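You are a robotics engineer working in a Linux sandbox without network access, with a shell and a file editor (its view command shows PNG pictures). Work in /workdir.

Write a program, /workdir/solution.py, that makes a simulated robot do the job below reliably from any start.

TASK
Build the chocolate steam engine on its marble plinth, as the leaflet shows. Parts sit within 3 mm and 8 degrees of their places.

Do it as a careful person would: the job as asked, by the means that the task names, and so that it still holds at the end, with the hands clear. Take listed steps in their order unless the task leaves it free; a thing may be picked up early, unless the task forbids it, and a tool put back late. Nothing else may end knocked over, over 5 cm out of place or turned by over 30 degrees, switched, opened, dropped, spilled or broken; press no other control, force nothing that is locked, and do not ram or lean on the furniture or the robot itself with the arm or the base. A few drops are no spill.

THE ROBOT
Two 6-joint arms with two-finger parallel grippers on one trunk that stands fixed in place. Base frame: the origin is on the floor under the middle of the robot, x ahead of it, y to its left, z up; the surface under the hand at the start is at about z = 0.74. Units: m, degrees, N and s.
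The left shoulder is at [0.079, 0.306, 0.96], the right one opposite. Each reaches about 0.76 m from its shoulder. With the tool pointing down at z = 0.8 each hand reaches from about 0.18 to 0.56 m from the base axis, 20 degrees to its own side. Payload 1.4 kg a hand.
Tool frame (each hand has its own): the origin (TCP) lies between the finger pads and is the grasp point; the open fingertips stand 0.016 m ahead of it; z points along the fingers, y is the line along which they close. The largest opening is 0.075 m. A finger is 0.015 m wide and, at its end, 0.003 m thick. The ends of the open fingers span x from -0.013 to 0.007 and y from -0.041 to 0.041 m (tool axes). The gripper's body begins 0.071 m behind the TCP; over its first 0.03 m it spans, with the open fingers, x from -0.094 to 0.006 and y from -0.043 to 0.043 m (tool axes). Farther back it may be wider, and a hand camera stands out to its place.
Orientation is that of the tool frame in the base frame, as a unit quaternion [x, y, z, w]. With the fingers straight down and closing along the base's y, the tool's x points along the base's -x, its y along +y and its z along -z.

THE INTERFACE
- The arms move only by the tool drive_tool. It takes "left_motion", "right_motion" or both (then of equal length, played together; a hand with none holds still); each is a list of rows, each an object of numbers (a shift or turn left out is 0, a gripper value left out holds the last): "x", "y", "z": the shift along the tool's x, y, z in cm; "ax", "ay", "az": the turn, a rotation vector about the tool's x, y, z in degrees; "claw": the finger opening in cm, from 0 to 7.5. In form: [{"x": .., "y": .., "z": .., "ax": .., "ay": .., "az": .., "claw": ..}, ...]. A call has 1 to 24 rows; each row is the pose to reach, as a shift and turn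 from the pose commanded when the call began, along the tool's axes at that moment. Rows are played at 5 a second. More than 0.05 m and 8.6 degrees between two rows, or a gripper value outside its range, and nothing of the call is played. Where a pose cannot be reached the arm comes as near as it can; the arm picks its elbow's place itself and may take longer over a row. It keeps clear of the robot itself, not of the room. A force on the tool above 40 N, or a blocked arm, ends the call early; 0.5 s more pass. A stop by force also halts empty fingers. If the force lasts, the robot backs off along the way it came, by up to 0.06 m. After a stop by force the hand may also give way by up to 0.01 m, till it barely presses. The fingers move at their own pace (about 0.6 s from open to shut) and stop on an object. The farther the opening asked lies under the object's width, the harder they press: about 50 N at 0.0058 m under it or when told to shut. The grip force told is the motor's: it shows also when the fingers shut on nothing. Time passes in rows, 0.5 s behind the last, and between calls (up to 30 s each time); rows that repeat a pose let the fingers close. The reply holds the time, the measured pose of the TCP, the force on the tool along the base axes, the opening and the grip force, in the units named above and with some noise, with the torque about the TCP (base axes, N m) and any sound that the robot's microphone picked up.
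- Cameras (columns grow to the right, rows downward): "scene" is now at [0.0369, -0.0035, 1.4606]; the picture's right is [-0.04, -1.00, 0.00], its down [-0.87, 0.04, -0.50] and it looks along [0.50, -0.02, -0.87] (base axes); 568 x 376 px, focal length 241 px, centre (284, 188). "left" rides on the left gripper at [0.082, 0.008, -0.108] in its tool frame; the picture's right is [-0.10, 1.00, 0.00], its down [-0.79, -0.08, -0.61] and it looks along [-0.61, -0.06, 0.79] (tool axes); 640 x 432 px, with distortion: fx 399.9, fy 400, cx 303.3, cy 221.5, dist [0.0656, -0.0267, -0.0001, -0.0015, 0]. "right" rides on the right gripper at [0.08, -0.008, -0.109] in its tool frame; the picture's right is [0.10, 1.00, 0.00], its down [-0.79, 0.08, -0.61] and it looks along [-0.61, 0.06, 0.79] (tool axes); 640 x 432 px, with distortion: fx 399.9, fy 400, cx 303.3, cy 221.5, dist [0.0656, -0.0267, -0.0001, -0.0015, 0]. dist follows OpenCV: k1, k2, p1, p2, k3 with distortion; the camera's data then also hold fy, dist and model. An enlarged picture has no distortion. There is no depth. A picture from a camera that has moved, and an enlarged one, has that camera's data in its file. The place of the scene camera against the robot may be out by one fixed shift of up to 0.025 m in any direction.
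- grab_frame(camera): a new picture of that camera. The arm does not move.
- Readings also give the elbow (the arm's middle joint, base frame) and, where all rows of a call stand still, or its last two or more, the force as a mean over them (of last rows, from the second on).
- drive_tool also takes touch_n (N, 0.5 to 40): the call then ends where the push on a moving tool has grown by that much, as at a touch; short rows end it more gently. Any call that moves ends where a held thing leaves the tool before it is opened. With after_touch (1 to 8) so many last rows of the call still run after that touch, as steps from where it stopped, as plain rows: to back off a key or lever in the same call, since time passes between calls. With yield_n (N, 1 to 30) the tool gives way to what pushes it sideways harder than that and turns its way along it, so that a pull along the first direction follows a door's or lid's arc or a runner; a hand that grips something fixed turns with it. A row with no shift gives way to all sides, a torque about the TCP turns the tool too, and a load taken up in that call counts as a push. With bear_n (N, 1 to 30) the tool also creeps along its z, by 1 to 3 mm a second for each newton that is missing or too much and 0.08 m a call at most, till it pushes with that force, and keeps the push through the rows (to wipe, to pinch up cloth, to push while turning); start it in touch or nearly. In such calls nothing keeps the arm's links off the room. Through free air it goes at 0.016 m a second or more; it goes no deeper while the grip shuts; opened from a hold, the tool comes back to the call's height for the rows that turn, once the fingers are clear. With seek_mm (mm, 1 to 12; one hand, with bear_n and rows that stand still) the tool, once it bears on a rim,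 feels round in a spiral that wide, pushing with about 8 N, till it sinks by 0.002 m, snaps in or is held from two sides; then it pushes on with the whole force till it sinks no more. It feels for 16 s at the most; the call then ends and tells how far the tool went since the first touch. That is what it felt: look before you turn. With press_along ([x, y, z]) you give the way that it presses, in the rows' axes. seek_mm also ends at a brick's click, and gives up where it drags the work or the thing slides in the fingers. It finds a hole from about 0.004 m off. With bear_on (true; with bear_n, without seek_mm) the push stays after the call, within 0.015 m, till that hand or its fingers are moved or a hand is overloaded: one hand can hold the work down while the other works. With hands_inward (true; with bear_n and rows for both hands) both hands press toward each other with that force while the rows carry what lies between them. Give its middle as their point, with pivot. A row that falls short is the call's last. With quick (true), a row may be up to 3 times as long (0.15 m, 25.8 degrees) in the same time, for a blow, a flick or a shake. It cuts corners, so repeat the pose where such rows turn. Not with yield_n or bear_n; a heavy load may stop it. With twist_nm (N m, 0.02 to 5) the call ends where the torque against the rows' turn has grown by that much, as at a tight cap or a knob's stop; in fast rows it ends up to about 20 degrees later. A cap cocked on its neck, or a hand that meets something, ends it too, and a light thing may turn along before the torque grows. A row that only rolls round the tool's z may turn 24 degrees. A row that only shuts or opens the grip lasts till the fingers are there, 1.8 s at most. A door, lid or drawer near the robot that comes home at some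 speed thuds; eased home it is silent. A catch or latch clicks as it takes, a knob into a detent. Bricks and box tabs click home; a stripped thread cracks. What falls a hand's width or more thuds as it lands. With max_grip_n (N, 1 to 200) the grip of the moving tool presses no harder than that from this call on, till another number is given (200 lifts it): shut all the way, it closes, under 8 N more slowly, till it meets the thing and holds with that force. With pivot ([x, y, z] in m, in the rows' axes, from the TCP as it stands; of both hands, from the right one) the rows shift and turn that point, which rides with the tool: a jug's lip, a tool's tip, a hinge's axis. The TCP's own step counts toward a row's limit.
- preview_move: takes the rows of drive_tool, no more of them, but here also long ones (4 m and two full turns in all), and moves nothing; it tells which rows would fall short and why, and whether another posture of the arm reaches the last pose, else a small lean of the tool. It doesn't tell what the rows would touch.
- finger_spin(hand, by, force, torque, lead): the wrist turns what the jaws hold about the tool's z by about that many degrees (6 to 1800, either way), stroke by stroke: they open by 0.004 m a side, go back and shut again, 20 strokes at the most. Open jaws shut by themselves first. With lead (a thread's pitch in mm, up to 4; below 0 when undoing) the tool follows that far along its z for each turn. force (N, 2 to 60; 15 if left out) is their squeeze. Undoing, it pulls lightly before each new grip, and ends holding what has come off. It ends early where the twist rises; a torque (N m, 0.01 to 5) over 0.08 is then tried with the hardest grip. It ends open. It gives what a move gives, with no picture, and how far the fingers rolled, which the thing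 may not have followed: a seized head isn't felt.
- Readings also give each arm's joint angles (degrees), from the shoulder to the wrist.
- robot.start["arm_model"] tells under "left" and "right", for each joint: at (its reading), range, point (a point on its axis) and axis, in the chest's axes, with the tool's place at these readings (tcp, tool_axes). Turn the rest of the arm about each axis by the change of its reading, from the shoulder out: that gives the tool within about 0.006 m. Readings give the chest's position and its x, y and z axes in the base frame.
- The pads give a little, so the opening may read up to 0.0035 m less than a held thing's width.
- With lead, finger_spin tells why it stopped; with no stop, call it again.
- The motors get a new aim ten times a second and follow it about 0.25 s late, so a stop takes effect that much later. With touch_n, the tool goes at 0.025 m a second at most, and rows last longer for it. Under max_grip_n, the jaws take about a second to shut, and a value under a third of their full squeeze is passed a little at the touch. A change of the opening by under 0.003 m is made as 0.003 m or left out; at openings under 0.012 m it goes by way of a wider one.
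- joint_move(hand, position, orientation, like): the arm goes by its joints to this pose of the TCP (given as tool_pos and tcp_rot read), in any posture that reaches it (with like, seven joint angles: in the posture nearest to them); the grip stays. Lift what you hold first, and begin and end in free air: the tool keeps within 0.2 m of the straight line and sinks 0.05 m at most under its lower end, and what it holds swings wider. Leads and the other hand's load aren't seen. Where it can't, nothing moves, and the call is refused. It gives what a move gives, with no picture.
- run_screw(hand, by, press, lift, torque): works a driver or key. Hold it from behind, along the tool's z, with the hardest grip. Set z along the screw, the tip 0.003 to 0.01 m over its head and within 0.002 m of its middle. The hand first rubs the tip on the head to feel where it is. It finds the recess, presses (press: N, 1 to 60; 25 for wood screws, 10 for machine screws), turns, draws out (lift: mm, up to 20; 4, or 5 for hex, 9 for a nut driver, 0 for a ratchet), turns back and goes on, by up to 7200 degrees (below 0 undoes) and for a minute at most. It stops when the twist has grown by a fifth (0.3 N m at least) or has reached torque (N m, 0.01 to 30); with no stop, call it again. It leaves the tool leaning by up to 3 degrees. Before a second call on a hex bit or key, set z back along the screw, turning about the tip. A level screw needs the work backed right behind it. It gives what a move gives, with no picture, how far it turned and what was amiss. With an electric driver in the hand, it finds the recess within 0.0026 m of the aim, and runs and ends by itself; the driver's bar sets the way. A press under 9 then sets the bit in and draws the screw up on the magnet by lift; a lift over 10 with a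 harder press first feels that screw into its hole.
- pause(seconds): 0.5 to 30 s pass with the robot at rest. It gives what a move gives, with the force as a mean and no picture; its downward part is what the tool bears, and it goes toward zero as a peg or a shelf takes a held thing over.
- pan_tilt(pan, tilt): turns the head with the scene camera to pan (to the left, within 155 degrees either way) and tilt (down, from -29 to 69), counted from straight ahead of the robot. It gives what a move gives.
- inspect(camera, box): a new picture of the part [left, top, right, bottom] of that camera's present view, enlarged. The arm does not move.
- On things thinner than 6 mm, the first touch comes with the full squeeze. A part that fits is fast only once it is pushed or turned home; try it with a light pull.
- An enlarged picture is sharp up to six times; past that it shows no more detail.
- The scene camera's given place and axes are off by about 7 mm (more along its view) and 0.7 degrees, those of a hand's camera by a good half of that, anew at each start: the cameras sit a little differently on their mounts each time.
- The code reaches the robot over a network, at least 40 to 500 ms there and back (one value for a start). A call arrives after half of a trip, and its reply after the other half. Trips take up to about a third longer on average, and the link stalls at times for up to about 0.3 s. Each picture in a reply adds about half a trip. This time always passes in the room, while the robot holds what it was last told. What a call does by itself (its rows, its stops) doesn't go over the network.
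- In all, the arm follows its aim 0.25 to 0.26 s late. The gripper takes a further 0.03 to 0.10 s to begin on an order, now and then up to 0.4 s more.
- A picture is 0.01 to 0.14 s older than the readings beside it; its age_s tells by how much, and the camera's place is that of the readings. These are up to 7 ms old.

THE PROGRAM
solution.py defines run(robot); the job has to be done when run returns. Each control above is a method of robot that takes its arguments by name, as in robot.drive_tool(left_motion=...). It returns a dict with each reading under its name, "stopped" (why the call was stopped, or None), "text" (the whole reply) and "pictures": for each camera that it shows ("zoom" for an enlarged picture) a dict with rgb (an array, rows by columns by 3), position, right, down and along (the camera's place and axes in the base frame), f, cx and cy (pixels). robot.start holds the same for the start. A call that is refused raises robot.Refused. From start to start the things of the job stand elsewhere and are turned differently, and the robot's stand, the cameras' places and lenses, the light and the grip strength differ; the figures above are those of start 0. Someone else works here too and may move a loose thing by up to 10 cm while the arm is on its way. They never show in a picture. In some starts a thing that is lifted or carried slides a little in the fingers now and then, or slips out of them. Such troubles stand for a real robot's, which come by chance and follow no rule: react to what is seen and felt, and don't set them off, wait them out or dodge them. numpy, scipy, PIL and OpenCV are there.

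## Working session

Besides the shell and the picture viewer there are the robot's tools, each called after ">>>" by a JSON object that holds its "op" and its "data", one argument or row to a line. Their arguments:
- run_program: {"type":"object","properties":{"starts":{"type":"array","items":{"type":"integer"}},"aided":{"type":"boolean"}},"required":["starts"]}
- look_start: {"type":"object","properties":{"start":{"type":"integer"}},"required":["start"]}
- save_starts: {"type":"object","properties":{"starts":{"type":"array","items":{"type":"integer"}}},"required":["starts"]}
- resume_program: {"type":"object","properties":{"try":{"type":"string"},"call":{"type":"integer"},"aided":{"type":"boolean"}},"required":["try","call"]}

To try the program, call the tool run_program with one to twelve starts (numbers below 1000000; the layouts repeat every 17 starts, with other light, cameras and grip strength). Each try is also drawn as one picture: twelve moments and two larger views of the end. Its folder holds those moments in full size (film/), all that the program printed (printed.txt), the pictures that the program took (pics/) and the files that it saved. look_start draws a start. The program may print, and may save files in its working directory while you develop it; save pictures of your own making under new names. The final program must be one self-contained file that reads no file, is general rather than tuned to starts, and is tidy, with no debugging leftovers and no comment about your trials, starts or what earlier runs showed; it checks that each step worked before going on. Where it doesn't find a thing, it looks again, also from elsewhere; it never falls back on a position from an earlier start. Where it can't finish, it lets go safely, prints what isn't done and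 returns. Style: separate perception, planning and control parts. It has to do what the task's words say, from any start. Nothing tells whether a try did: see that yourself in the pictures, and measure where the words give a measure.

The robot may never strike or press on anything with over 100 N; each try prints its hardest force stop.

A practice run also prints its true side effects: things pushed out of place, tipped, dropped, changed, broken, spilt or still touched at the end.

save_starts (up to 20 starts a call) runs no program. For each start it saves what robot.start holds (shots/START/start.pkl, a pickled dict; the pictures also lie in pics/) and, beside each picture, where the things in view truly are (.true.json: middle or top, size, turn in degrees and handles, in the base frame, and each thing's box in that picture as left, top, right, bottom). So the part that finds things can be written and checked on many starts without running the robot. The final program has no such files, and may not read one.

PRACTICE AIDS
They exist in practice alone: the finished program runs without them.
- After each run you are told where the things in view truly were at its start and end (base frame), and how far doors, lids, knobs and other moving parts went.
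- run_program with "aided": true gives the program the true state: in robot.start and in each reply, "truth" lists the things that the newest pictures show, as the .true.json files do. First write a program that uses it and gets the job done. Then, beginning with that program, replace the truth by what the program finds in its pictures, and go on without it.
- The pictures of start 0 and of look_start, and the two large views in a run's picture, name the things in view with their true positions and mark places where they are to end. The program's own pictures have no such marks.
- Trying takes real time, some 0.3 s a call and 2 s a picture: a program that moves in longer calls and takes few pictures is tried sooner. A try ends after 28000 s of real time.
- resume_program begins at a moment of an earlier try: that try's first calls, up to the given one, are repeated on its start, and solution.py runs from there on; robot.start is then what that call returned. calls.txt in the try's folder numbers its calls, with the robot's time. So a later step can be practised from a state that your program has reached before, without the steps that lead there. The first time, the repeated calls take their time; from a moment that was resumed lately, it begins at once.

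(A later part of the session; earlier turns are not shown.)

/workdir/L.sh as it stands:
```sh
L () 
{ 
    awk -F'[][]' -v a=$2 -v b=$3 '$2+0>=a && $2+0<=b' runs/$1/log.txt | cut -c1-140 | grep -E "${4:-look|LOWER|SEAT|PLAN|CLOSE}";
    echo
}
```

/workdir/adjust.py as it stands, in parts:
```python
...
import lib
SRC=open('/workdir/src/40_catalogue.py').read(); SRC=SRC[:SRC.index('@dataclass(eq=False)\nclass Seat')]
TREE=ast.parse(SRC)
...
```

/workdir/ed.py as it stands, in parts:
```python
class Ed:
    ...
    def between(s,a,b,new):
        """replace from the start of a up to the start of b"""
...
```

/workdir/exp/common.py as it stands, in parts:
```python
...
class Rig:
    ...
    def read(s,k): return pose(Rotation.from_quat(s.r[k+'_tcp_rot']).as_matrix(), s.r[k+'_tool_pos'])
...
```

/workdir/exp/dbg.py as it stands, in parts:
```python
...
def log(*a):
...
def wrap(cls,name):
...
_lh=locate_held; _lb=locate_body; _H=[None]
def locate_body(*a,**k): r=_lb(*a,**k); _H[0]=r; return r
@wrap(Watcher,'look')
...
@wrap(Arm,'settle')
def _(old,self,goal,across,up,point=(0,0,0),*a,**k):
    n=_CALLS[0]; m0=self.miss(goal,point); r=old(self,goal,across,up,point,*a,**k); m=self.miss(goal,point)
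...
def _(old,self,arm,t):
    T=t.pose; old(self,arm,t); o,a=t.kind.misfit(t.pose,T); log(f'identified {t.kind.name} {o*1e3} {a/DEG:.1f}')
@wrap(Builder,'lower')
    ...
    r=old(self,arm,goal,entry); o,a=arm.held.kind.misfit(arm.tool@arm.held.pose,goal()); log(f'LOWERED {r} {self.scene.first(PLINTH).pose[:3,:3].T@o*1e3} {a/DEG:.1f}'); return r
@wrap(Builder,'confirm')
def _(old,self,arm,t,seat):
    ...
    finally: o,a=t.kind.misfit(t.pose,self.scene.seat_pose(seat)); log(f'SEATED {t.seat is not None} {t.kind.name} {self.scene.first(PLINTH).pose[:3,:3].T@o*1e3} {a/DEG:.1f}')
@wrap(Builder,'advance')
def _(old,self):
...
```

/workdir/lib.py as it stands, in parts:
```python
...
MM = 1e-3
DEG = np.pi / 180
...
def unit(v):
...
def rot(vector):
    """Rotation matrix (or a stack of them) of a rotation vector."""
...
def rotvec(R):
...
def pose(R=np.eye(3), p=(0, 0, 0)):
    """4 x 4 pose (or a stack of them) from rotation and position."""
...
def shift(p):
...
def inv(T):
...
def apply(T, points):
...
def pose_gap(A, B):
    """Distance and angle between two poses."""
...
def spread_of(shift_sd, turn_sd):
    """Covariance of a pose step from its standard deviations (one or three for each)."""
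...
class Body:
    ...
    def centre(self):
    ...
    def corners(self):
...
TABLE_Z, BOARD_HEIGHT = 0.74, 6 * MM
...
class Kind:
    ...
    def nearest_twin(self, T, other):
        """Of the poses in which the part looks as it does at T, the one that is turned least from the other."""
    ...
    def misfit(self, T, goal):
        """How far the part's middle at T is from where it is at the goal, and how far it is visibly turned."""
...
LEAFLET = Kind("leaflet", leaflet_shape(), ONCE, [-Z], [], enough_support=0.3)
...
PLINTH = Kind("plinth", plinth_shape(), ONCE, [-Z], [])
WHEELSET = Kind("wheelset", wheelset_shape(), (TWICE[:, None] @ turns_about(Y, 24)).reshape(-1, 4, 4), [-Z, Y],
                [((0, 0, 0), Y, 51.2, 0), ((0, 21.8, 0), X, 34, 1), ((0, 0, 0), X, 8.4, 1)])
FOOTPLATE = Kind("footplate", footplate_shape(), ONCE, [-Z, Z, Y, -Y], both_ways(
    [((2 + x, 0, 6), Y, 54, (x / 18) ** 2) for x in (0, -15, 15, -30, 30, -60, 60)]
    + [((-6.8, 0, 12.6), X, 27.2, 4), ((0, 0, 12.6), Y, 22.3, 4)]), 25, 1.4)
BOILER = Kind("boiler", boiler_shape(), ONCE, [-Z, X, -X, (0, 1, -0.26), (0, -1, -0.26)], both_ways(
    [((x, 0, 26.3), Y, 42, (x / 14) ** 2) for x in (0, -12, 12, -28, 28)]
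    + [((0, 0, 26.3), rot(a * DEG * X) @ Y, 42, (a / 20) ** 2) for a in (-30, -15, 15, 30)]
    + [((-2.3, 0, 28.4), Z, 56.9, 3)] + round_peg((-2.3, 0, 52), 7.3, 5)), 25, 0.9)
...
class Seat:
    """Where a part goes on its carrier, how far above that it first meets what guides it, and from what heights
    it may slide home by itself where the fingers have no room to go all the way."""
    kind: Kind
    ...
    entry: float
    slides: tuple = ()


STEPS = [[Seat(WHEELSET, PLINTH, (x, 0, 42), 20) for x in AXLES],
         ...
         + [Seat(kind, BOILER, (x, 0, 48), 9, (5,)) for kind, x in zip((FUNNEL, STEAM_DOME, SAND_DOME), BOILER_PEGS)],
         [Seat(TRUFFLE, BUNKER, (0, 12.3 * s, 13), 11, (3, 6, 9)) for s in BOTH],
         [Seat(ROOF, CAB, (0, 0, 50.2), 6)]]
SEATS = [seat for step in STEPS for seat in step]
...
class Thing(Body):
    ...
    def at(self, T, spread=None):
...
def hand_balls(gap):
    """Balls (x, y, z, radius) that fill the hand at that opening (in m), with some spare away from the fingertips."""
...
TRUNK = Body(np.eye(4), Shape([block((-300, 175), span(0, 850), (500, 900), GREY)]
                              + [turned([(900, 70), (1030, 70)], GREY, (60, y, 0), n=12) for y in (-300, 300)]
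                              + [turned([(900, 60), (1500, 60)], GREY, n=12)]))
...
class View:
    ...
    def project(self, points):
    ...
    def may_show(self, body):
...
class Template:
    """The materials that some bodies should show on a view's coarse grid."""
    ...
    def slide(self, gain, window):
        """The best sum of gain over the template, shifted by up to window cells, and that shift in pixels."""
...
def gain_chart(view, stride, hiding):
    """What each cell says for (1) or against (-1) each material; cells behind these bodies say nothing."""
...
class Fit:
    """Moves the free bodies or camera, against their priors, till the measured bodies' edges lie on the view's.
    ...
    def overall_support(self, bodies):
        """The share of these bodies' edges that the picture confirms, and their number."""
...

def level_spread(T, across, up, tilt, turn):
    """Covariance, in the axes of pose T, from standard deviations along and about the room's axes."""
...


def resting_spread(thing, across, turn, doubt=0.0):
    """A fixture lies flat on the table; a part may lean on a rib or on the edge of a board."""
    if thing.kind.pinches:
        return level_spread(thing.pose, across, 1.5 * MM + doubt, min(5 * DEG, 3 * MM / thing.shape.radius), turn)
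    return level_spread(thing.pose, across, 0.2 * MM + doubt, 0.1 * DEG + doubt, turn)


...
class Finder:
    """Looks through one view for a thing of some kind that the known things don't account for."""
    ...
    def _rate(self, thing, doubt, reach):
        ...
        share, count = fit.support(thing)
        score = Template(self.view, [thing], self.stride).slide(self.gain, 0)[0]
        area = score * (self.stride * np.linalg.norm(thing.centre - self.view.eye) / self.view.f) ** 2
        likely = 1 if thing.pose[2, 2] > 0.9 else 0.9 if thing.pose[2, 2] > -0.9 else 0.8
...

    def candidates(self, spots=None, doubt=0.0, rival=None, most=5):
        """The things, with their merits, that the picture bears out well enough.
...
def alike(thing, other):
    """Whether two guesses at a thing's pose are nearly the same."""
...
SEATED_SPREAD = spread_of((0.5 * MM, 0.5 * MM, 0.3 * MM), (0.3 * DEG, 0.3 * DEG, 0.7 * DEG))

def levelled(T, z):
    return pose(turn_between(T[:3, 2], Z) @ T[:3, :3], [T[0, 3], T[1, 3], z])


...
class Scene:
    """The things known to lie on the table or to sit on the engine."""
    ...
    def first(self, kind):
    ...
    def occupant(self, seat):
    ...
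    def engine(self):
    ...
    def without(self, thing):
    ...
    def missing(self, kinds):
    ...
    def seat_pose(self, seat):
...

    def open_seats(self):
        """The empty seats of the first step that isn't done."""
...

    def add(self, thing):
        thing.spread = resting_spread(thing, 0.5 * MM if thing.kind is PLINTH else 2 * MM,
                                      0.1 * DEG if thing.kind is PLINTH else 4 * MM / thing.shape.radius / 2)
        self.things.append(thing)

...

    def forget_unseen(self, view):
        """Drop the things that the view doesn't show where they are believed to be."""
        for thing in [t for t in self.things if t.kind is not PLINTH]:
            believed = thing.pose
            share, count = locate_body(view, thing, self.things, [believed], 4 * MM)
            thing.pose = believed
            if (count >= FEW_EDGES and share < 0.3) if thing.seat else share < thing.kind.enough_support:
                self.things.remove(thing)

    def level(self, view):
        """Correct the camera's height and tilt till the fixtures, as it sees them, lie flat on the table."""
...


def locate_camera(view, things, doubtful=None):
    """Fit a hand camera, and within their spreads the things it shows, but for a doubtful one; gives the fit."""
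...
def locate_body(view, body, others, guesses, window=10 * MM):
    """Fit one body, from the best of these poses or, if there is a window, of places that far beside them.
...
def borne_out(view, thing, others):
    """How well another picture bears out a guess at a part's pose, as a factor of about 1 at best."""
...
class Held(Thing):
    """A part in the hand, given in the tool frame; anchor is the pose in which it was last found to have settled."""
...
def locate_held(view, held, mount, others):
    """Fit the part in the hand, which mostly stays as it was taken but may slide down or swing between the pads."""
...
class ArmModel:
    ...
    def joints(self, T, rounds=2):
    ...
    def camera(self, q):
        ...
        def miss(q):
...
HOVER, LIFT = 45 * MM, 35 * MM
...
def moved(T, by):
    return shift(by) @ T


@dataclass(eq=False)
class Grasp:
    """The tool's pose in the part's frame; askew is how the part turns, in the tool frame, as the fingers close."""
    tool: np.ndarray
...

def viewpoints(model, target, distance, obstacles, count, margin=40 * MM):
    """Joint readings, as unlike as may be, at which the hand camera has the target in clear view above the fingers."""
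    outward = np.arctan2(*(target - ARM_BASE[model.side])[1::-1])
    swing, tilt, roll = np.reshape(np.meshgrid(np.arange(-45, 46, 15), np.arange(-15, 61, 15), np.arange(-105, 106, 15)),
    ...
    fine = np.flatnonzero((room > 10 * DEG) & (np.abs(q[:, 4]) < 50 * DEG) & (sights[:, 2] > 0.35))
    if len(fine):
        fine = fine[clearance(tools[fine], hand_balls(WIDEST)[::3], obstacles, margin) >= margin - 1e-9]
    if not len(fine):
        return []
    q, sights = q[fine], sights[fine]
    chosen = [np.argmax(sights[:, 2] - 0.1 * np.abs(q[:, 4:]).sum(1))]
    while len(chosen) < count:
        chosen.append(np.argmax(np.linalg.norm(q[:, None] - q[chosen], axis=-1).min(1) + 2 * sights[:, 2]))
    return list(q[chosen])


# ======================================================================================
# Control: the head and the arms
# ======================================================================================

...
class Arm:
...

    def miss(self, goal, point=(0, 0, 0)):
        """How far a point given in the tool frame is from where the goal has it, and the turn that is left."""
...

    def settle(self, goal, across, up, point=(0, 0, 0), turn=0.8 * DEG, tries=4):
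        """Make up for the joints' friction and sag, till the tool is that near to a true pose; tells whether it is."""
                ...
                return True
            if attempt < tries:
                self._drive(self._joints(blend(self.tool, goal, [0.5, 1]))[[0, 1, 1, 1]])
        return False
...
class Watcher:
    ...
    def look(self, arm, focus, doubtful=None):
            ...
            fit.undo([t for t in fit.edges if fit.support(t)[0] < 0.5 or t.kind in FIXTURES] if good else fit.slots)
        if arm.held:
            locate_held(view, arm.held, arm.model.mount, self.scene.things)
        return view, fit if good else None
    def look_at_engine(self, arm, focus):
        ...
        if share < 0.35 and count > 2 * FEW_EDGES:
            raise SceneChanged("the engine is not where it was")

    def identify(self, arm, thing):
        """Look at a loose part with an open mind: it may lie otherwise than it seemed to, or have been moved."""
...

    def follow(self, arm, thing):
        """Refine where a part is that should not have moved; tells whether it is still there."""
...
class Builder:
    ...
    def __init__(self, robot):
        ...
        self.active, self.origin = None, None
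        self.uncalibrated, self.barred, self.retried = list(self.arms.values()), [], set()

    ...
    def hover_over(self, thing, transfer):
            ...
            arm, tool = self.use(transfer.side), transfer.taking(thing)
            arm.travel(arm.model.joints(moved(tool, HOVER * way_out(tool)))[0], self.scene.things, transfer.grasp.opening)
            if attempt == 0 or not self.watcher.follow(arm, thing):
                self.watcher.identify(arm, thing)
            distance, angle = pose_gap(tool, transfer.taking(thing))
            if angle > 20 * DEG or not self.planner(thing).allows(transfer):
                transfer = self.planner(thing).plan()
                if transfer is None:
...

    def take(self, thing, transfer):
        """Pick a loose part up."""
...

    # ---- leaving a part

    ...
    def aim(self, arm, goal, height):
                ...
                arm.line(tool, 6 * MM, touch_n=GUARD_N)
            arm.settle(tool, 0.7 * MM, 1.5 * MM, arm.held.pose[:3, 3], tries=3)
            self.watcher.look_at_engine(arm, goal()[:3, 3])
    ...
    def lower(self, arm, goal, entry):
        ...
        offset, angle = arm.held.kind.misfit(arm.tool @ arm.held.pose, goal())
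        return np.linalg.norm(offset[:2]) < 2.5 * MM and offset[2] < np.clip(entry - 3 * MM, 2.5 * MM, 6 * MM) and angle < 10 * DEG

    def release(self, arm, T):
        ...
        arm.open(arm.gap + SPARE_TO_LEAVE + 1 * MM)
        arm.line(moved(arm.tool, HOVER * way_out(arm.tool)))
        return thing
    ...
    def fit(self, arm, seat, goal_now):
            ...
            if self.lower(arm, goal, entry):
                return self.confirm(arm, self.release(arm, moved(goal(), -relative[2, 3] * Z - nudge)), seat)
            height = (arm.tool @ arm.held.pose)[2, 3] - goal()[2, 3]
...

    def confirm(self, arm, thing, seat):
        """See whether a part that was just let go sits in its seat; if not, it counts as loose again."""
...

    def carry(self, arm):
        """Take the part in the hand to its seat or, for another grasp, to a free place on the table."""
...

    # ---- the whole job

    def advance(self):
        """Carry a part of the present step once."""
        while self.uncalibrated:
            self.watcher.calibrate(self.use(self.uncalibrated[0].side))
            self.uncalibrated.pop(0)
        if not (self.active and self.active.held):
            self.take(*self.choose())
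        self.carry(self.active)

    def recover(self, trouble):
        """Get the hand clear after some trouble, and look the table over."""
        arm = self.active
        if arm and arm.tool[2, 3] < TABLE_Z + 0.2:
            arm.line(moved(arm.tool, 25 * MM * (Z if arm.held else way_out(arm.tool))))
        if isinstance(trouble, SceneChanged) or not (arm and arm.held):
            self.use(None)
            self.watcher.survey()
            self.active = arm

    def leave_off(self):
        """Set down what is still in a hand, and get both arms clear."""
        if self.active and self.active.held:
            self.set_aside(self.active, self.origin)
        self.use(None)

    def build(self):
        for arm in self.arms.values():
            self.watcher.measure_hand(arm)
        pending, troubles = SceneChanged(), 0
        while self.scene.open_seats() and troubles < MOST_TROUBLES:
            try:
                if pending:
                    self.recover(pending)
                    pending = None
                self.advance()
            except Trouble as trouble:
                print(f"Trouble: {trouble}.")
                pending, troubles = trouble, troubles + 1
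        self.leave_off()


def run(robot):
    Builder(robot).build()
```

```bash
cd /workdir; cat > tmp/t.py <<'E'
from rec import *
for d,lo,hi in [('016_start12',82,98),('016_start9',77,92),('016_start3',93,97),('016_start0',83,89)]:
    RR=records(d); H=None; print(d)
    for n in range(lo,hi+1):
        r=RR[n]
        if not r.get('held0'): continue
        v,T,h=view_of(r); sc=Scene(); sc.things=T; B,F=sc.first(BOILER),sc.first(FOOTPLATE); rel0=(inv(F.pose)@B.pose)[:3,3]*1e3; f0=(inv(sc.first(PLINTH).pose)@F.pose)[:3,3]*1e3
        if H is None: H=Held(r['held0'][1],h.shape,None,h.kind,None,r['held0'][1])
        locate_held(v,H,r['mount'],T)
        shown=[t for t in T if v.may_show(t)]; marks=[t for t in shown if t.kind is not LEAFLET]; v.camera.spread=spread_of(3*MM,1*DEG)
        fit=Fit(v,shown,marks,[v.camera]+marks,reaches=(2*MM,1.2*MM)); L=v.camera.pose@inv(r['mount'])@H.pose
        if (inv(F.pose)@L)[2,3]<25*MM: print(n,'foot in plinth',f0,'boiler in foot',rel0,'lamp in foot',(inv(F.pose)@L)[:3,3]*1e3,'in boiler+',(inv(B.pose)@L)[:3,3]*1e3+(-29.85,0,8.9),'tilt',(inv(F.pose)@L)[:2,2]/DEG)
E
python3 -c "exec(open('tmp/t.py').read())" | cut -c1-220
```

```text
016_start12
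82 foot in plinth [-4.87 -0.26 60.84] boiler in foot [-29.94  -0.45   9.4 ] lamp in foot [311.64 -44.02 -22.6 ] in boiler+ [311.16 -44.05 -28.08] tilt [-0.53 -1.54]
84 foot in plinth [-4.62 -0.12 60.79] boiler in foot [-30.53  -0.56   9.59] lamp in foot [-89.54   0.04  23.63] in boiler+ [-88.85   0.63  23.57] tilt [ 0.38 -0.15]
85 foot in plinth [-4.57 -0.15 60.77] boiler in foot [-30.43  -0.51   9.68] lamp in foot [-91.28  -0.08  22.54] in boiler+ [-90.66   0.48  22.54] tilt [ 3.   -0.34]
86 foot in plinth [-4.61 -0.09 60.78] boiler in foot [-30.52  -0.45   9.77] lamp in foot [-90.91   0.06  22.15] in boiler+ [-90.23   0.59  22.1 ] tilt [ 6.62 -0.24]
87 foot in plinth [-4.53 -0.06 60.76] boiler in foot [-30.2   -0.54   9.85] lamp in foot [-92.96  -0.55  22.03] in boiler+ [-92.52   0.04  21.96] tilt [ 8.44 -0.25]
88 foot in plinth [-4.48 -0.03 60.74] boiler in foot [-30.23  -0.65   9.94] lamp in foot [-91.98  -1.53  18.7 ] in boiler+ [-91.62  -0.92  18.55] tilt [ 9.45 -0.53]
89 foot in plinth [-4.52 -0.01 60.76] boiler in foot [-30.53  -0.37  10.  ] lamp in foot [-90.81  -0.81  21.84] in boiler+ [-90.2   -0.21  21.78] tilt [ 9.05 -0.57]
90 foot in plinth [-4.67 -0.04 60.8 ] boiler in foot [-30.32  -0.38  10.02] lamp in foot [-91.42  -0.59  22.18] in boiler+ [-90.91  -0.08  22.1 ] tilt [ 8.34 -0.46]
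91 foot in plinth [-4.53 -0.01 60.76] boiler in foot [-30.06  -0.48  10.12] lamp in foot [-93.52  -0.14  22.65] in boiler+ [-93.18   0.38  22.43] tilt [10.29 -0.25]
92 foot in plinth [-4.59  0.04 60.77] boiler in foot [-30.17  -0.61  10.13] lamp in foot [-93.26  -0.32  19.16] in boiler+ [-93.01   0.27  18.99] tilt [10.61 -0.58]
93 foot in plinth [-4.58  0.05 60.77] boiler in foot [-30.22  -0.56  10.16] lamp in foot [-95.02  -0.44  23.6 ] in boiler+ [-94.62   0.07  23.49] tilt [10.24 -0.54]
94 foot in plinth [-4.48  0.08 60.74] boiler in foot [-30.08  -0.65  10.21] lamp in foot [-94.99  -0.24  22.88] in boiler+ [-94.65   0.3   22.67] tilt [ 9.47 -0.42]
95 foot in plinth [-4.46  0.09 60.74] boiler in foot [-30.09  -0.63  10.25] lamp in foot [-93.55   0.45  19.1 ] in boiler+ [-93.3    0.99  18.87] tilt [ 8.91 -1.23]
96 foot in plinth [-4.42  0.09 60.73] boiler in foot [-29.92  -0.68  10.25] lamp in foot [-90.94   0.11  22.8 ] in boiler+ [-90.68   0.53  22.34] tilt [10.38 -0.47]
97 foot in plinth [-4.64  0.04 60.8 ] boiler in foot [-29.07  -0.64  10.04] lamp in foot [-90.    -0.02  11.61] in boiler+ [-91.14   0.66  11.51] tilt [ 9.94 -0.65]
016_start9
77 foot in plinth [-5.01  0.29 61.96] boiler in foot [-29.4    0.82   8.73] lamp in foot [  43.66 -200.95  -25.43] in boiler+ [  42.06 -201.93  -26.74] tilt [5.27 3.99]
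79 foot in plinth [-3.66  0.07 61.84] boiler in foot [-31.28   0.8    9.04] lamp in foot [-90.19   0.51  22.87] in boiler+ [-89.04   0.29  23.21] tilt [9.29 0.65]
80 foot in plinth [-3.57  0.12 61.78] boiler in foot [-31.18   0.67   9.22] lamp in foot [-90.73  -0.76  24.79] in boiler+ [-89.8   -0.79  24.64] tilt [13.86  2.3 ]
81 foot in plinth [-3.48  0.09 61.74] boiler in foot [-31.13   0.59   9.29] lamp in foot [-93.76  -0.46  22.49] in boiler+ [-92.88  -0.64  22.29] tilt [16.94  3.64]
82 foot in plinth [-3.44  0.56 61.74] boiler in foot [-31.13   0.39   9.06] lamp in foot [-92.71   0.02  17.66] in boiler+ [-91.64  -0.08  19.84] tilt [17.25  2.43]
83 foot in plinth [-3.48  0.27 61.73] boiler in foot [-30.05   0.45   9.16] lamp in foot [-96.93  -0.46  20.82] in boiler+ [-96.95  -0.2   20.67] tilt [18.67  2.54]
84 foot in plinth [-3.33  0.38 61.69] boiler in foot [-30.05   0.43   9.3 ] lamp in foot [-95.12  -1.46  22.49] in boiler+ [-95.23  -1.19  22.12] tilt [18.34  1.76]
85 foot in plinth [-3.09  0.49 61.69] boiler in foot [-30.13   0.5    9.32] lamp in foot [-95.38  -1.12  22.  ] in boiler+ [-95.52  -0.8   21.58] tilt [17.71  0.35]
86 foot in plinth [-2.98  0.39 61.71] boiler in foot [-30.15   0.56   9.3 ] lamp in foot [-93.8    0.64  21.28] in boiler+ [-93.88   0.91  20.92] tilt [17.39 -0.38]
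87 foot in plinth [-2.25  0.26 61.52] boiler in foot [-33.21   0.43   9.64] lamp in foot [-94.86   0.62  16.71] in boiler+ [-92.35   0.45  19.5 ] tilt [18.34 -0.69]
88 foot in plinth [-2.3  -0.51 60.9 ] boiler in foot [-30.54   1.78  10.82] lamp in foot [-97.17   0.92  24.5 ] in boiler+ [-97.07  -0.74  20.52] tilt [18.38 -0.74]
89 foot in plinth [-3.1  -0.78 61.04] boiler in foot [-29.08   2.5   10.52] lamp in foot [-95.46   1.03  22.3 ] in boiler+ [-96.94  -1.58  19.5 ] tilt [18.06  0.03]
90 foot in plinth [-3.11 -0.66 61.04] boiler in foot [-29.07   2.21  10.51] lamp in foot [-95.51   0.07  22.39] in boiler+ [-96.69  -1.93  19.8 ] tilt [19.39  0.62]
91 foot in plinth [-3.11 -0.66 61.04] boiler in foot [-29.07   2.21  10.51] lamp in foot [-100.08   -1.38    9.87] in boiler+ [-100.49   -3.11    7.1 ] tilt [21.28  0.4 ]
92 foot in plinth [-3.07 -1.9  61.  ] boiler in foot [-28.66   3.4   10.58] lamp in foot [-93.77  -0.24  23.26] in boiler+ [-95.34  -3.76  20.27] tilt [20.4   1.32]
016_start3
93 foot in plinth [-4.1   0.21 61.34] boiler in foot [-30.29  -0.05   9.19] lamp in foot [ -64.59 -634.26  -27.76] in boiler+ [ -59.51 -634.49  -27.13] tilt [-0.06 -1.08]
95 foot in plinth [-4.01  0.35 61.38] boiler in foot [-29.75  -0.58   9.28] lamp in foot [-88.44   0.03  21.41] in boiler+ [-88.73   0.34  22.13] tilt [-0.05  0.36]
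96 foot in plinth [-4.03  0.35 61.38] boiler in foot [-29.45  -0.55   9.38] lamp in foot [-90.43   0.39  22.36] in boiler+ [-90.87   0.68  22.9 ] tilt [ 1.99 -0.37]
97 foot in plinth [-4.03  0.42 61.37] boiler in foot [-29.36  -0.7    9.46] lamp in foot [-89.98  -0.15  13.23] in boiler+ [-90.68   0.28  13.68] tilt [ 2.71 -1.04]
016_start0
83 foot in plinth [-4.68 -0.2  61.  ] boiler in foot [-29.98   0.49   9.25] lamp in foot [222.26 -82.09 -23.52] in boiler+ [221.69 -83.9  -25.86] tilt [2.11 1.88]
85 foot in plinth [-4.86 -0.34 60.97] boiler in foot [-29.97   0.44   9.39] lamp in foot [-89.86  -1.    21.1 ] in boiler+ [-89.39  -1.15  20.76] tilt [2.73 0.03]
86 foot in plinth [-4.83 -0.36 61.1 ] boiler in foot [-30.08   0.51   9.35] lamp in foot [-88.27  -0.7   24.88] in boiler+ [-87.73  -0.8   24.59] tilt [-6.85  0.27]
87 foot in plinth [-4.86 -0.4  61.12] boiler in foot [-30.07   0.45   9.38] lamp in foot [-91.76   0.87  23.  ] in boiler+ [-91.39   0.71  22.6 ] tilt [2.3  0.01]
88 foot in plinth [-4.87 -0.42 61.14] boiler in foot [-30.07   0.54   9.42] lamp in foot [-91.23  -1.09  21.56] in boiler+ [-90.73  -1.26  21.21] tilt [2.72 0.29]
89 foot in plinth [-4.94 -0.39 61.19] boiler in foot [-30.08   0.48   9.41] lamp in foot [-90.09   0.42   9.85] in boiler+ [-89.67   0.19   9.49] tilt [ 2.82 -0.15]
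```

```bash
cd /workdir; . ./L.sh; L 016_start11 325 420 "LOWER|SEAT|TROUB|PLAN|SURV|ENG|FORG|look" | cut -c1-130 | head -40; L 016_start3 270 300 "LOWER|SEAT|TROUB|PLAN|SURV|ENG|FORG|look"
```

```text
[ 326] look63 d=0.3mm 0.0deg sup 0.74 boar:0.00/44 held 0.92/126 [0. 0. -0.1 0.3 0.1 0.1]
[ 326] LOWERED True [0. -0.2 -0.1] 0.3
[ 332] look64 d=1.0mm 0.1deg sup 0.79 boar:0.21/79 
[ 332] TROUBLE the bunker doesn't sit in its place
[ 332] SEATED False bunker [0.3 -0.3 0.2] 6.5
[ 343] ENGINE moved 0.0
[ 343] FORGOT []
[ 343] SURVEY65 missing []
[ 343] PLAN bunker (358,70,810) 7^ yaw-122 -> r cost 0.4 w53 seat5 (358,69,831) 15v yaw-122 from (358,70,831) 8v yaw-122 0s
[ 348] look66 d=0.5mm 0.1deg sup 0.76 boar:0.14/90 
[ 348] TROUBLE the bunker is not where it was
[ 359] ENGINE moved 0.0
[ 359] FORGOT []
[ 359] SURVEY67 missing ['bunker']
[ 359] PLAN cab (540,-132,746) 1^ yaw78 -> r cost 0.2 w48 seat6 (379,103,839) 15v yaw-122 from (540,-135,775) 15v yaw-103 0s
[ 364] look68 d=0.5mm 0.2deg sup 0.67 truf:0.04/111 
[ 368] look69 d=0.3mm 0.1deg sup 0.79 truf:0.06/52 
[ 372] look70 d=0.3mm 0.0deg sup 0.76  
[ 378] look71 d=0.6mm 0.1deg sup 0.70 plin:0.53/103 truf:0.07/64 held 0.86/211 [-1.1 0. -2.3 -0. -0.6 0.2]
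[ 378] PLAN cab in hand -> r cost 0.1 w49 seat6 (379,103,837) 15v yaw-122 0s
[ 382] look72 d=2.3mm 0.2deg sup 0.74  held 0.92/211 [-0.1 0. 0.3 0. -0.2 0.]
[ 389] look73 d=0.0mm 0.0deg sup 0.00 NO FIT held 0.64/211 [-0.1 -0. 0.1 0.1 0. -0.]
[ 389] TROUBLE the engine is not where it was
[ 400] ENGINE moved 0.0
[ 400] FORGOT []
[ 400] SURVEY74 missing ['cab', 'bunker']
[ 400] PLAN cab in hand -> r cost 0.1 w49 seat6 (379,102,837) 14v yaw-122 0s
[ 405] look75 d=1.1mm 0.2deg sup 0.74  held 0.91/209 [-0. 0.1 0.1 -0.1 -0. -0.]
[ 410] look76 d=0.1mm 0.0deg sup 0.00 NO FIT held 0.67/208 [-0.1 -0. 0. 0.1 -0. -0.]
[ 414] look77 d=0.0mm 0.0deg sup 0.00 NO FIT held 0.52/200 [-0. 0. 0. 0. 0. 0.]
[ 414] TROUBLE the engine is not where it was
[ 418] look78 d=0.7mm 0.2deg sup 0.74 truf:0.06/62 held 0.85/206 [-0. 0. -0. 0. -0. 0.]

[ 271] look52 d=2.3mm 0.7deg sup 0.79  held 0.91/244 [0.3 -0. 0.3 -0.1 0.6 0.1]
[ 275] look53 d=0.5mm 0.3deg sup 0.75  held 0.88/239 [0. -0.1 -0. 0.2 0. 0.1]
[ 279] look54 d=1.2mm 0.4deg sup 0.49 boar:0.46/301 held 0.81/239 [-0.1 0.1 -0.1 -0. -0.2 -0.1]
[ 286] look55 d=0.1mm 0.3deg sup 0.85  
[ 286] TROUBLE the boiler is not where it was
[ 296] ENGINE moved 0.0
[ 296] FORGOT []
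[ 296] SURVEY56 missing []
[ 296] PLAN boiler (411,355,740) 0^ yaw-91 -> l cost 0.0 w42 seat4 (356,137,840) 0v yaw-172 from (411,356,770) 0v yaw89 0s
```

```bash
cd /workdir; python3 show.py 016_start11 72 73 016_start3 54 55
```

```text
(no output)
```

View /workdir/tmp/a.png

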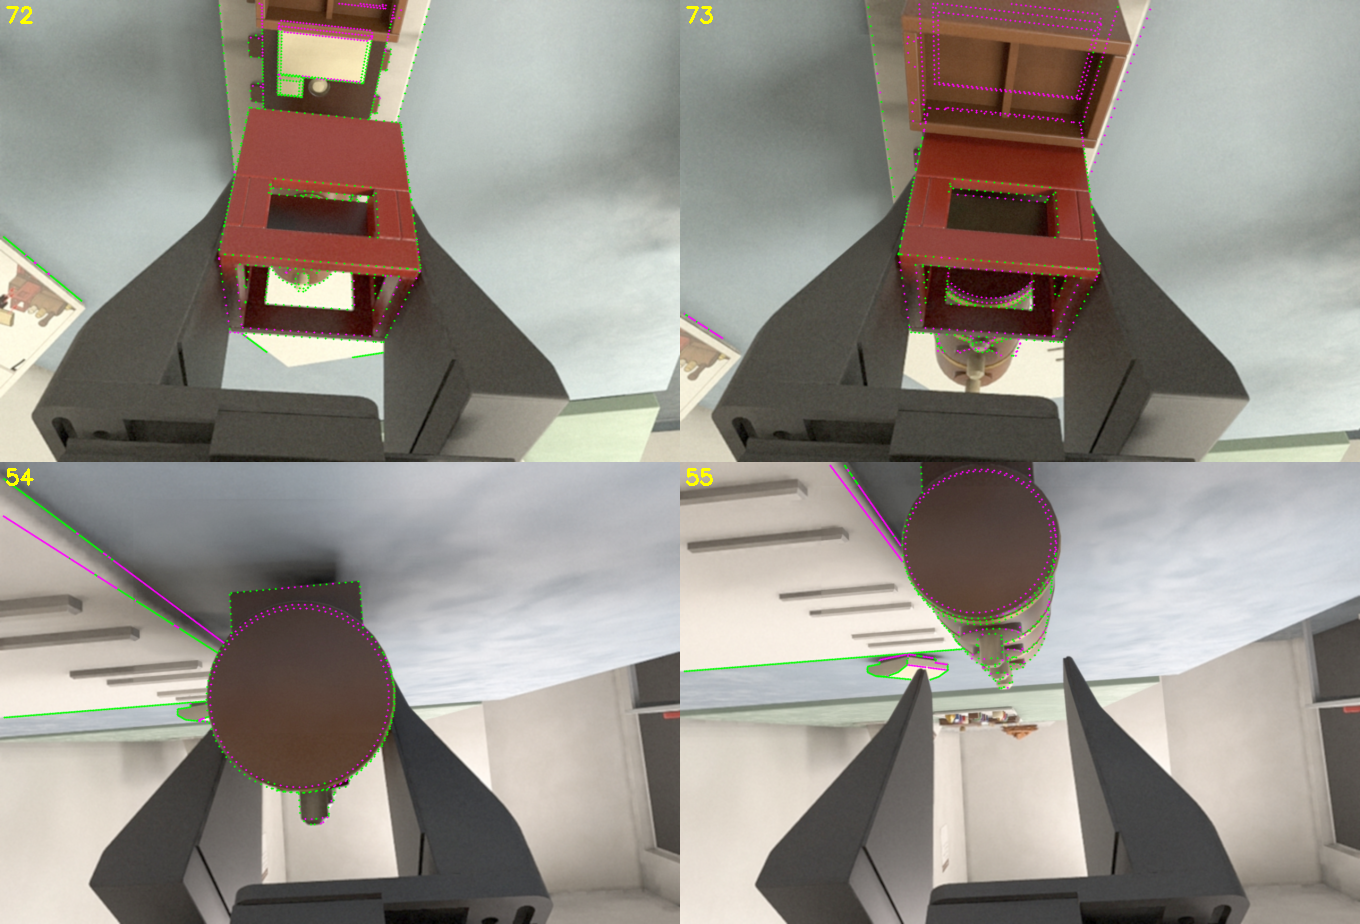

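```bash
cd /workdir; python3 - <<'E'
exec(open('/workdir/ed.py').read())
with Ed('56_scene.py') as R:
    R('''    def open_seats(self):''','''    def reseat(self):
        """Keep the seated parts level in their seats, and within the play that these leave them."""
        for thing in filter(None, map(self.occupant, SEATS)):
            place = thing.kind.nearest_twin(self.seat_pose(thing.seat), thing.pose)
            play = np.array([thing.seat.play, thing.seat.play, 0.3]) * MM
            turn = np.clip(rotvec(thing.pose[:3, :3] @ place[:3, :3].T), -SEATED_TURN, SEATED_TURN)
            offset = np.clip(thing.pose[:3, 3] - place[:3, 3], -play, play)
            thing.pose = pose(rot(turn) @ place[:3, :3], place[:3, 3] + offset)

    def is_covered(self, thing):
        """Whether a part of a later step sits on this seated one."""
        return any(t.seat and (t.seat.carrier is thing.kind or (thing.kind, t.kind) == (WHEELSET, FOOTPLATE))
                   for t in self.things)

    def open_seats(self):''')
    R('''

def levelled(''','''SEATED_TURN = np.array([0.5, 0.5, 2.5]) * DEG


def levelled(''')
    R.between("    def forget_unseen(","    def level(",'''    def forget_unseen(self, view):
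        """Drop the things on the table that the view doesn't show where they are believed to be."""
        for thing in [t for t in self.things if t not in self.engine() and not self.is_aloft(t)]:
            twin = thing.at(thing.pose, resting_spread(thing, 2 * MM, 3 * DEG))
            if locate_body(view, twin, self.without(thing), [twin.pose], 4 * MM)[0] < thing.kind.enough_support:
                self.things.remove(thing)

''')
    R('''    def is_covered(''','''    @staticmethod
    def is_aloft(thing):
        """Whether a part lies on the engine rather than on the table."""
        return thing.corners[:, 2].min() > TABLE_Z + 12 * MM

    def is_covered(''')
with Ed('40_catalogue.py') as R:
    R('''    """Where a part goes on its carrier, how far above that it first meets what guides it, and from what heights
    it may slide home by itself where the fingers have no room to go all the way."""''','''    """Where a part goes on its carrier, and how far above that it first meets what guides it.

    slides are heights from which it may go home by itself where the fingers have no room; play is its room sideways.
    """''')
    R("    slides: tuple = ()\n","    slides: tuple = ()\n    play: float = 1.2\n")
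    R("11, (3, 6, 9))","11, (3, 6, 9), 3)")
with Ed('62_paths.py') as R:
    R('''def viewpoints(model, target, distance, obstacles, count, margin=40 * MM):
    """Joint readings, as unlike as may be, at which the hand camera has the target in clear view above the fingers."""
''','''def viewpoints(model, target, distance, obstacles, count, margin, blockers=()):
    """Joint readings at which the hand camera has the target above the fingers and not behind the blockers.

    They are as unlike each other, and the readings of the last look, as may be.
    """
''')
    R.between("    if len(fine):\n        fine = fine[clearance",None,'''    if len(fine):
        fine = fine[clearance(tools[fine], hand_balls(WIDEST)[::3], obstacles, margin) >= margin - 1e-9]
    if not len(fine):
        return []
    q, sights = q[fine], sights[fine]
    lines = shift(target + np.linspace(15 * MM, 120 * MM, 12)[:, None, None] * sights)
    worth = 2 * sights[:, 2] - 3 * (clearance(lines, np.zeros((1, 4)), blockers, 4 * MM, False).min(0) < 3 * MM)
    last_sight = unit((model.tool(model.last_q) @ model.mount)[:3, 3] - target)
    traits, chosen = np.hstack([q, 3 * sights]), [np.r_[model.last_q, 3 * last_sight]]
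    for _ in range(count):
        novelty = np.linalg.norm(traits[:, None] - chosen, axis=-1).min(1)
        chosen.append(traits[np.argmax(np.minimum(novelty, 2.5) + worth - 0.1 * np.abs(q[:, 4:]).sum(1))])
    return [trait[:6] for trait in chosen[1:]]
''')
with Ed('70_control.py') as R:
    R('''            if attempt < tries:
''','''            if attempt >= 2 and np.linalg.norm(offset) > 6 * MM:
                raise Trouble(f"the {self.side} arm doesn't get where it should")
            if attempt < tries:
''')
    R("    def settle(self, goal, across, up, point=(0, 0, 0), turn=0.8 * DEG, tries=4):","    def settle(self, goal, across, up, point=PAD, turn=0.8 * DEG, tries=3):")
    R("    def miss(self, goal, point=(0, 0, 0)):","    def miss(self, goal, point=PAD):")
with Ed('80_task.py') as R:
    R('''        if arm.held:
            locate_held(''','''        self.scene.reseat()
        if arm.held:
            locate_held(''')
    R.between("    def identify(self","    def follow(self",'''    def look_round(self, arm, thing):
        """Views of a part whose pose is in doubt: from where the hand is, and then from other sides."""
        yield self.look(arm, thing.centre, thing)[0]
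        things = self.scene.things
        for goal in viewpoints(arm.model, thing.centre, 0.23, things + [TRUNK], 3, 45 * MM, self.scene.without(thing)):
            arm.travel(goal, things, margin=30 * MM)
            yield self.look(arm, thing.centre, thing)[0]

    def identify(self, arm, thing):
        """Look at a loose part with an open mind, till it is plain how it lies; it may also have been moved."""
        others, earlier, seen = self.scene.without(thing), [], False
        for view in self.look_round(arm, thing):
            finder = Finder(view, thing.kind, others)
            merits = finder.candidates([view.project(thing.centre)], rival=thing, most=10) or finder.candidates()
            for guess in merits:
                merits[guess] *= np.prod([borne_out(old, guess, others) for old in earlier])
            earlier.append(view)
            if merits:
                best, seen = max(merits, key=merits.get), True
                thing.pose = thing.kind.nearest_twin(best.pose, thing.pose)
                thing.spread = resting_spread(thing, 2 * MM, 3 * DEG, tilt=2 * DEG)
                plain = all(alike(guess, best) or merit < 0.8 * merits[best] for guess, merit in merits.items())
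                if plain and borne_out(view, best, others) > 0.55:
                    return
            elif not seen and len(earlier) > 1:
                break
        if not seen:
            self.scene.things.remove(thing)
            raise SceneChanged(f"the {thing.kind.name} is not where it was")

    def check_seat(self, arm, thing, seat):
        """Count a part as seated unless the pictures show otherwise; then it is loose again or, if it is gone, missing."""
        verdicts, seen = [], False
        for view in self.look_round(arm, thing):
            verdict, T = judge_seating(view, thing, self.scene.seat_pose(seat), self.scene.without(thing))
            verdicts.append(verdict)
            if T is not None:
                thing.pose, seen = T, True
            if verdicts.count(True) > verdicts.count(False) or verdicts.count(False) > verdicts.count(True) + 1:
                break
        if verdicts.count(True) >= verdicts.count(False):
            thing.seat, thing.spread = seat, SEATED_SPREAD
            return self.scene.reseat()
        thing.seat, thing.spread = None, level_spread(thing.pose, 2 * MM, 2 * MM, 3 * DEG, 3 * DEG)
        if not seen:
            self.scene.things.remove(thing)
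        raise Trouble(f"the {thing.kind.name} doesn't sit in its place")

    def inspect_engine(self, arm):
        """Look the engine over from three sides, and more closely at each part that seems out of place."""
        target, parts = self.scene.first(PLINTH).centre + 50 * MM * Z, self.scene.engine()[1:]
        verdicts = {thing: [] for thing in parts if not self.scene.is_covered(thing)}
        for goal in viewpoints(arm.model, target, 0.28, self.scene.things + [TRUNK], 3, 50 * MM):
            arm.travel(goal, self.scene.things, margin=40 * MM)
            view = self.look_at_engine(arm, target)
            for thing, said in verdicts.items():
                said.append(judge_seating(view, thing, self.scene.seat_pose(thing.seat), self.scene.without(thing))[0])
        for thing, said in verdicts.items():
            if said.count(False) > said.count(True):
                self.check_seat(arm, thing, thing.seat)

''')
    R('''            raise SceneChanged("the engine is not where it was")
''','''            raise SceneChanged("the engine is not where it was")
        return view
''')
    R('''            arm.travel(arm.model.joints(moved(tool, HOVER * way_out(tool)))[0], self.scene.things, transfer.grasp.opening)
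''','''            arm.travel(arm.model.joints(drawn_back(tool, HOVER))[0], self.scene.things, transfer.grasp.opening)
''')
    R('''            distance, angle = pose_gap(tool, transfer.taking(thing))
            if angle > 20 * DEG or not self.planner(thing).allows(transfer):
''','''            distance, angle = pose_gap(arm.tool, drawn_back(transfer.taking(thing), HOVER))
            if pose_gap(tool, transfer.taking(thing))[1] > 20 * DEG or not self.planner(thing).allows(transfer):
''')
    R.between("    def take(self","    # ---- leaving a part",'''    def close_on(self, arm, thing, transfer):
        """Shut the fingers on the part, anew if the arm gives way as they do."""
        tool = transfer.taking(thing)
        for tries_left in (2, 1, 0):
            arm.settle(tool, 1.5 * MM, 1.5 * MM, turn=3 * DEG, tries=2)
            arm.close(thing.kind.grip_n)
            square = -4.5 * MM < arm.gap - transfer.grasp.width < 2.5 * MM
            if square and (np.abs(arm.miss(tool)[0] @ tool[:3, (0, 2)]).max() < 3 * MM or not tries_left):
                return
            arm.open(transfer.grasp.opening)
            if not square:
                self.barred.append((arm.side, tool))
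                raise Trouble(f"the fingers have not closed squarely on the {thing.kind.name}")
            self.watcher.follow(arm, thing)
            tool = transfer.taking(thing)

    def take(self, thing, transfer):
        """Pick a loose part up."""
        transfer = self.hover_over(thing, transfer)
        arm = self.active
        for distance, leeway in ((0.6 * HOVER, 2 * MM), (0, 1 * MM)):
            goal = drawn_back(transfer.taking(thing), distance)
            arm.line(goal, touch_n=GUARD_N)
            arm.settle(goal, leeway, leeway)
            if not self.watcher.follow(arm, thing):
                raise SceneChanged(f"the {thing.kind.name} has moved")
        self.close_on(arm, thing, transfer)
        self.scene.things.remove(thing)
        self.origin, grip = thing.pose, transfer.grip(thing, arm.tool)
        arm.hold(Held(grip, thing.shape, kind=thing.kind, anchor=grip))
        arm.line(moved(arm.tool, LIFT * Z))
        self.watcher.look(arm, apply(arm.tool, arm.held.centre))

''')
    R("arm.held.pose[:3, 3], tries=3)","arm.held.pose[:3, 3])")
    R("return np.linalg.norm(offset[:2]) < 2.5 * MM and offset[2] <","return np.linalg.norm(offset[:2]) < (2.5 if entry < 5 * MM else 4) * MM and offset[2] <")
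    R("        arm.line(moved(arm.tool, HOVER * way_out(arm.tool)))","        arm.line(drawn_back(arm.tool, HOVER))")
    R("return self.confirm(arm, self.release(arm, moved(goal(), -relative[2, 3] * Z - nudge)), seat)","return self.watcher.check_seat(arm, self.release(arm, moved(goal(), -relative[2, 3] * Z - nudge)), seat)")
    R.between("    def confirm(self","    def carry(self","")
    R("self.uncalibrated, self.barred, self.retried = list(self.arms.values()), [], set()","self.uncalibrated, self.barred, self.inspected = list(self.arms.values()), [], True")
    R.between("    def advance(self","def run(",'''    def advance(self):
        """Do the next thing that the job needs."""
        holding = self.active and self.active.held
        if self.uncalibrated:
            self.watcher.calibrate(self.use(self.uncalibrated[0].side))
            self.uncalibrated.pop(0)
        elif not self.inspected and not holding:
            self.watcher.inspect_engine(self.use("left" if self.scene.first(PLINTH).centre[1] > 0 else "right"))
            self.inspected = True
        else:
            if not holding:
                self.take(*self.choose())
            self.carry(self.active)
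            self.inspected = self.inspected and bool(self.scene.open_seats())

    def recover(self, trouble):
        """Get the hand clear after some trouble, and look the table over."""
        arm = self.active
        if arm and arm.tool[2, 3] < TABLE_Z + 0.2:
            arm.line(moved(arm.tool, 25 * MM * Z) if arm.held else drawn_back(arm.tool, 35 * MM))
        if isinstance(trouble, SceneChanged) or not (arm and arm.held):
            self.use(None)
            self.watcher.survey()
            self.active = arm

    def leave_off(self):
        """Set down what is still in a hand, and get both arms clear."""
        for _ in range(3):
            try:
                if self.active and self.active.held:
                    self.set_aside(self.active, self.origin)
                return self.use(None)
            except Trouble as trouble:
                print(f"Trouble: {trouble}.")

    def build(self):
        for arm in self.arms.values():
            self.watcher.measure_hand(arm)
        pending, troubles = SceneChanged(), 0
        while (self.scene.open_seats() or not self.inspected) and troubles < MOST_TROUBLES:
            try:
                if pending:
                    self.recover(pending)
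                    pending = None
                self.advance()
            except Trouble as trouble:
                print(f"Trouble: {trouble}.")
                pending, troubles = trouble, troubles + 1
                self.inspected = self.inspected and not self.near_engine()
        self.leave_off()
        lacking = [seat.kind.name for seat in SEATS if not self.scene.occupant(seat)]
        print(f"Not in place: {', '.join(lacking)}." if lacking else "The engine is built.")


''')
    R('''    # ---- the whole job
''','''    # ---- the whole job

    def near_engine(self):
        """Whether the working hand is close enough to the parts on the engine to have upset one."""
        seated = [t for t in self.scene.things if t.seat]
        return bool(self.active) and any(np.linalg.norm(t.centre - self.active.tool[:3, 3]) < 0.1 for t in seated)
''')
with Ed('60_grasping.py') as R:
    R('''    return shift(by) @ T
''','''    return shift(by) @ T


def drawn_back(tools, distance):
    return moved(tools, distance * way_out(tools))
''')
with Ed('54_finding.py') as R:
    R("def resting_spread(thing, across, turn, doubt=0.0):","def resting_spread(thing, across, turn, doubt=0.0, tilt=5 * DEG):")
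    R("min(5 * DEG, 3 * MM / thing.shape.radius)","min(tilt, 3 * MM / thing.shape.radius)")
    R('''        score = Template(self.view, [thing], self.stride).slide(self.gain, 0)[0]
''','''        gain = gain_chart(self.view, self.stride, []) if is_aloft(thing) else self.gain
        score = Template(self.view, [thing], self.stride).slide(gain, 0)[0]
''')
    R('''def level_spread(''','''def is_aloft(thing):
    """Whether a part lies on the engine rather than on the table."""
    return thing.corners[:, 2].min() > TABLE_Z + 12 * MM


def level_spread(''')
with Ed('56_scene.py') as R:
    R.between("    @staticmethod\n    def is_aloft","    def is_covered","")
    R("self.is_aloft(t)","is_aloft(t)")
    R('''else 4 * MM / thing.shape.radius / 2)''','''else 2 * MM / thing.shape.radius, tilt=2 * DEG)''')
s=open('/workdir/exp/dbg.py').read()
a=s.index("@wrap(Builder,'confirm')"); b=s.index("@wrap(Builder,'advance')")
s=s[:a]+'''_js=judge_seating
def judge_seating(view,t,place,others):
    r=_js(view,t,place,others)
    if r[0] is not True: log('  verdict',t.kind.name,r[0],_H[0],r[1] is not None and _B[0].scene.first(PLINTH).pose[:3,:3].T@t.kind.misfit(r[1],place)[0]*1e3,r[1] is not None and round(t.kind.misfit(r[1],place)[1]/DEG))
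    return r
@wrap(Watcher,'check_seat')
def _(old,self,arm,t,seat):
    try: old(self,arm,t,seat)
    finally: o,a=t.kind.misfit(t.pose,self.scene.seat_pose(seat)); log(f'SEATED {t.seat is not None} {t.kind.name} {self.scene.first(PLINTH).pose[:3,:3].T@o*1e3} {a/DEG:.1f}')
@wrap(Watcher,'inspect_engine')
def _(old,self,arm): log('INSPECT'); old(self,arm)
'''+s[b:]
s=s.replace("def locate_body(*a,**k): r=_lb(*a,**k); _H[0]=r; return r","def locate_body(*a,**k): r=_lb(*a,**k); _H[0]=(round(r[0],2),r[1]); return r")
s=s.replace("def _(old,self,goal,across,up,point=(0,0,0),*a,**k):","def _(old,self,goal,across,up,point=PAD,*a,**k):")
s=s.replace("T=t.pose; old(self,arm,t); o,a=t.kind.misfit(t.pose,T); log(f'identified {t.kind.name} {o*1e3} {a/DEG:.1f}')","T=t.pose; n=_N[0]; old(self,arm,t); o,a=t.kind.misfit(t.pose,T); log(f'identified {t.kind.name} {o*1e3} {a/DEG:.1f} views {_N[0]-n}')")
open('/workdir/exp/dbg.py','w').write(s)
E
python3 build.py exp/dbg.py exp/few.py; python3 -m pyflakes lib.py 2>&1 | head
cat > tmp/t.py <<'E'
from rec import *
import lib,collections
# verdicts for seated parts on recorded looks without a held part
C=collections.defaultdict(collections.Counter); t0=time.time()
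for d in ['014_start1','014_start14','016_start0','016_start3','016_start6','016_start12']:
    RR=records(d)
    for n,r in RR.items():
        if 'mount' not in r or r['held'] or n%2: continue
        v,T,h=view_of(r); sc=Scene(); sc.things=T
        if not any(t.seat and v.may_show(t) for t in T): continue
        sc.reseat(); fit=locate_camera(v,T)
        if fit.overall_support(fit.edges)[0]<.5: continue
        sc.reseat()
        for t in sc.engine()[1:]:
            if sc.is_covered(t) or not v.may_show(t) or np.linalg.norm(t.centre-v.eye)>.32: continue
            ok,P=judge_seating(v,t,sc.seat_pose(t.seat),sc.without(t)); C[t.kind.name][ok]+=1
            if ok is False: print(d,n,t.kind.name,P is not None and (sc.first(PLINTH).pose[:3,:3].T@t.kind.misfit(P,sc.seat_pose(t.seat))[0]*1e3,round(t.kind.misfit(P,sc.seat_pose(t.seat))[1]/DEG)))
print({k:dict(v) for k,v in C.items()},time.time()-t0)
E
python3 -c "exec(open('tmp/t.py').read())" | cut -c1-700
```

```text
python3.13: No module named pyflakes
014_start1 120 bunker (array([3.07, 1.85, 3.78]), 10)
{'wheelset': {True: 4, None: 11}, 'boiler': {True: 15}, 'bunker': {True: 14, False: 1, None: 7}, 'cab': {True: 23, None: 4}, 'lamp': {None: 9, True: 3}, 'funnel': {True: 9}, 'steam dome': {True: 7, None: 1}, 'sand dome': {None: 1, True: 3}, 'truffle': {None: 2, True: 1}, 'footplate': {True: 4}} 30.45665693283081
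```

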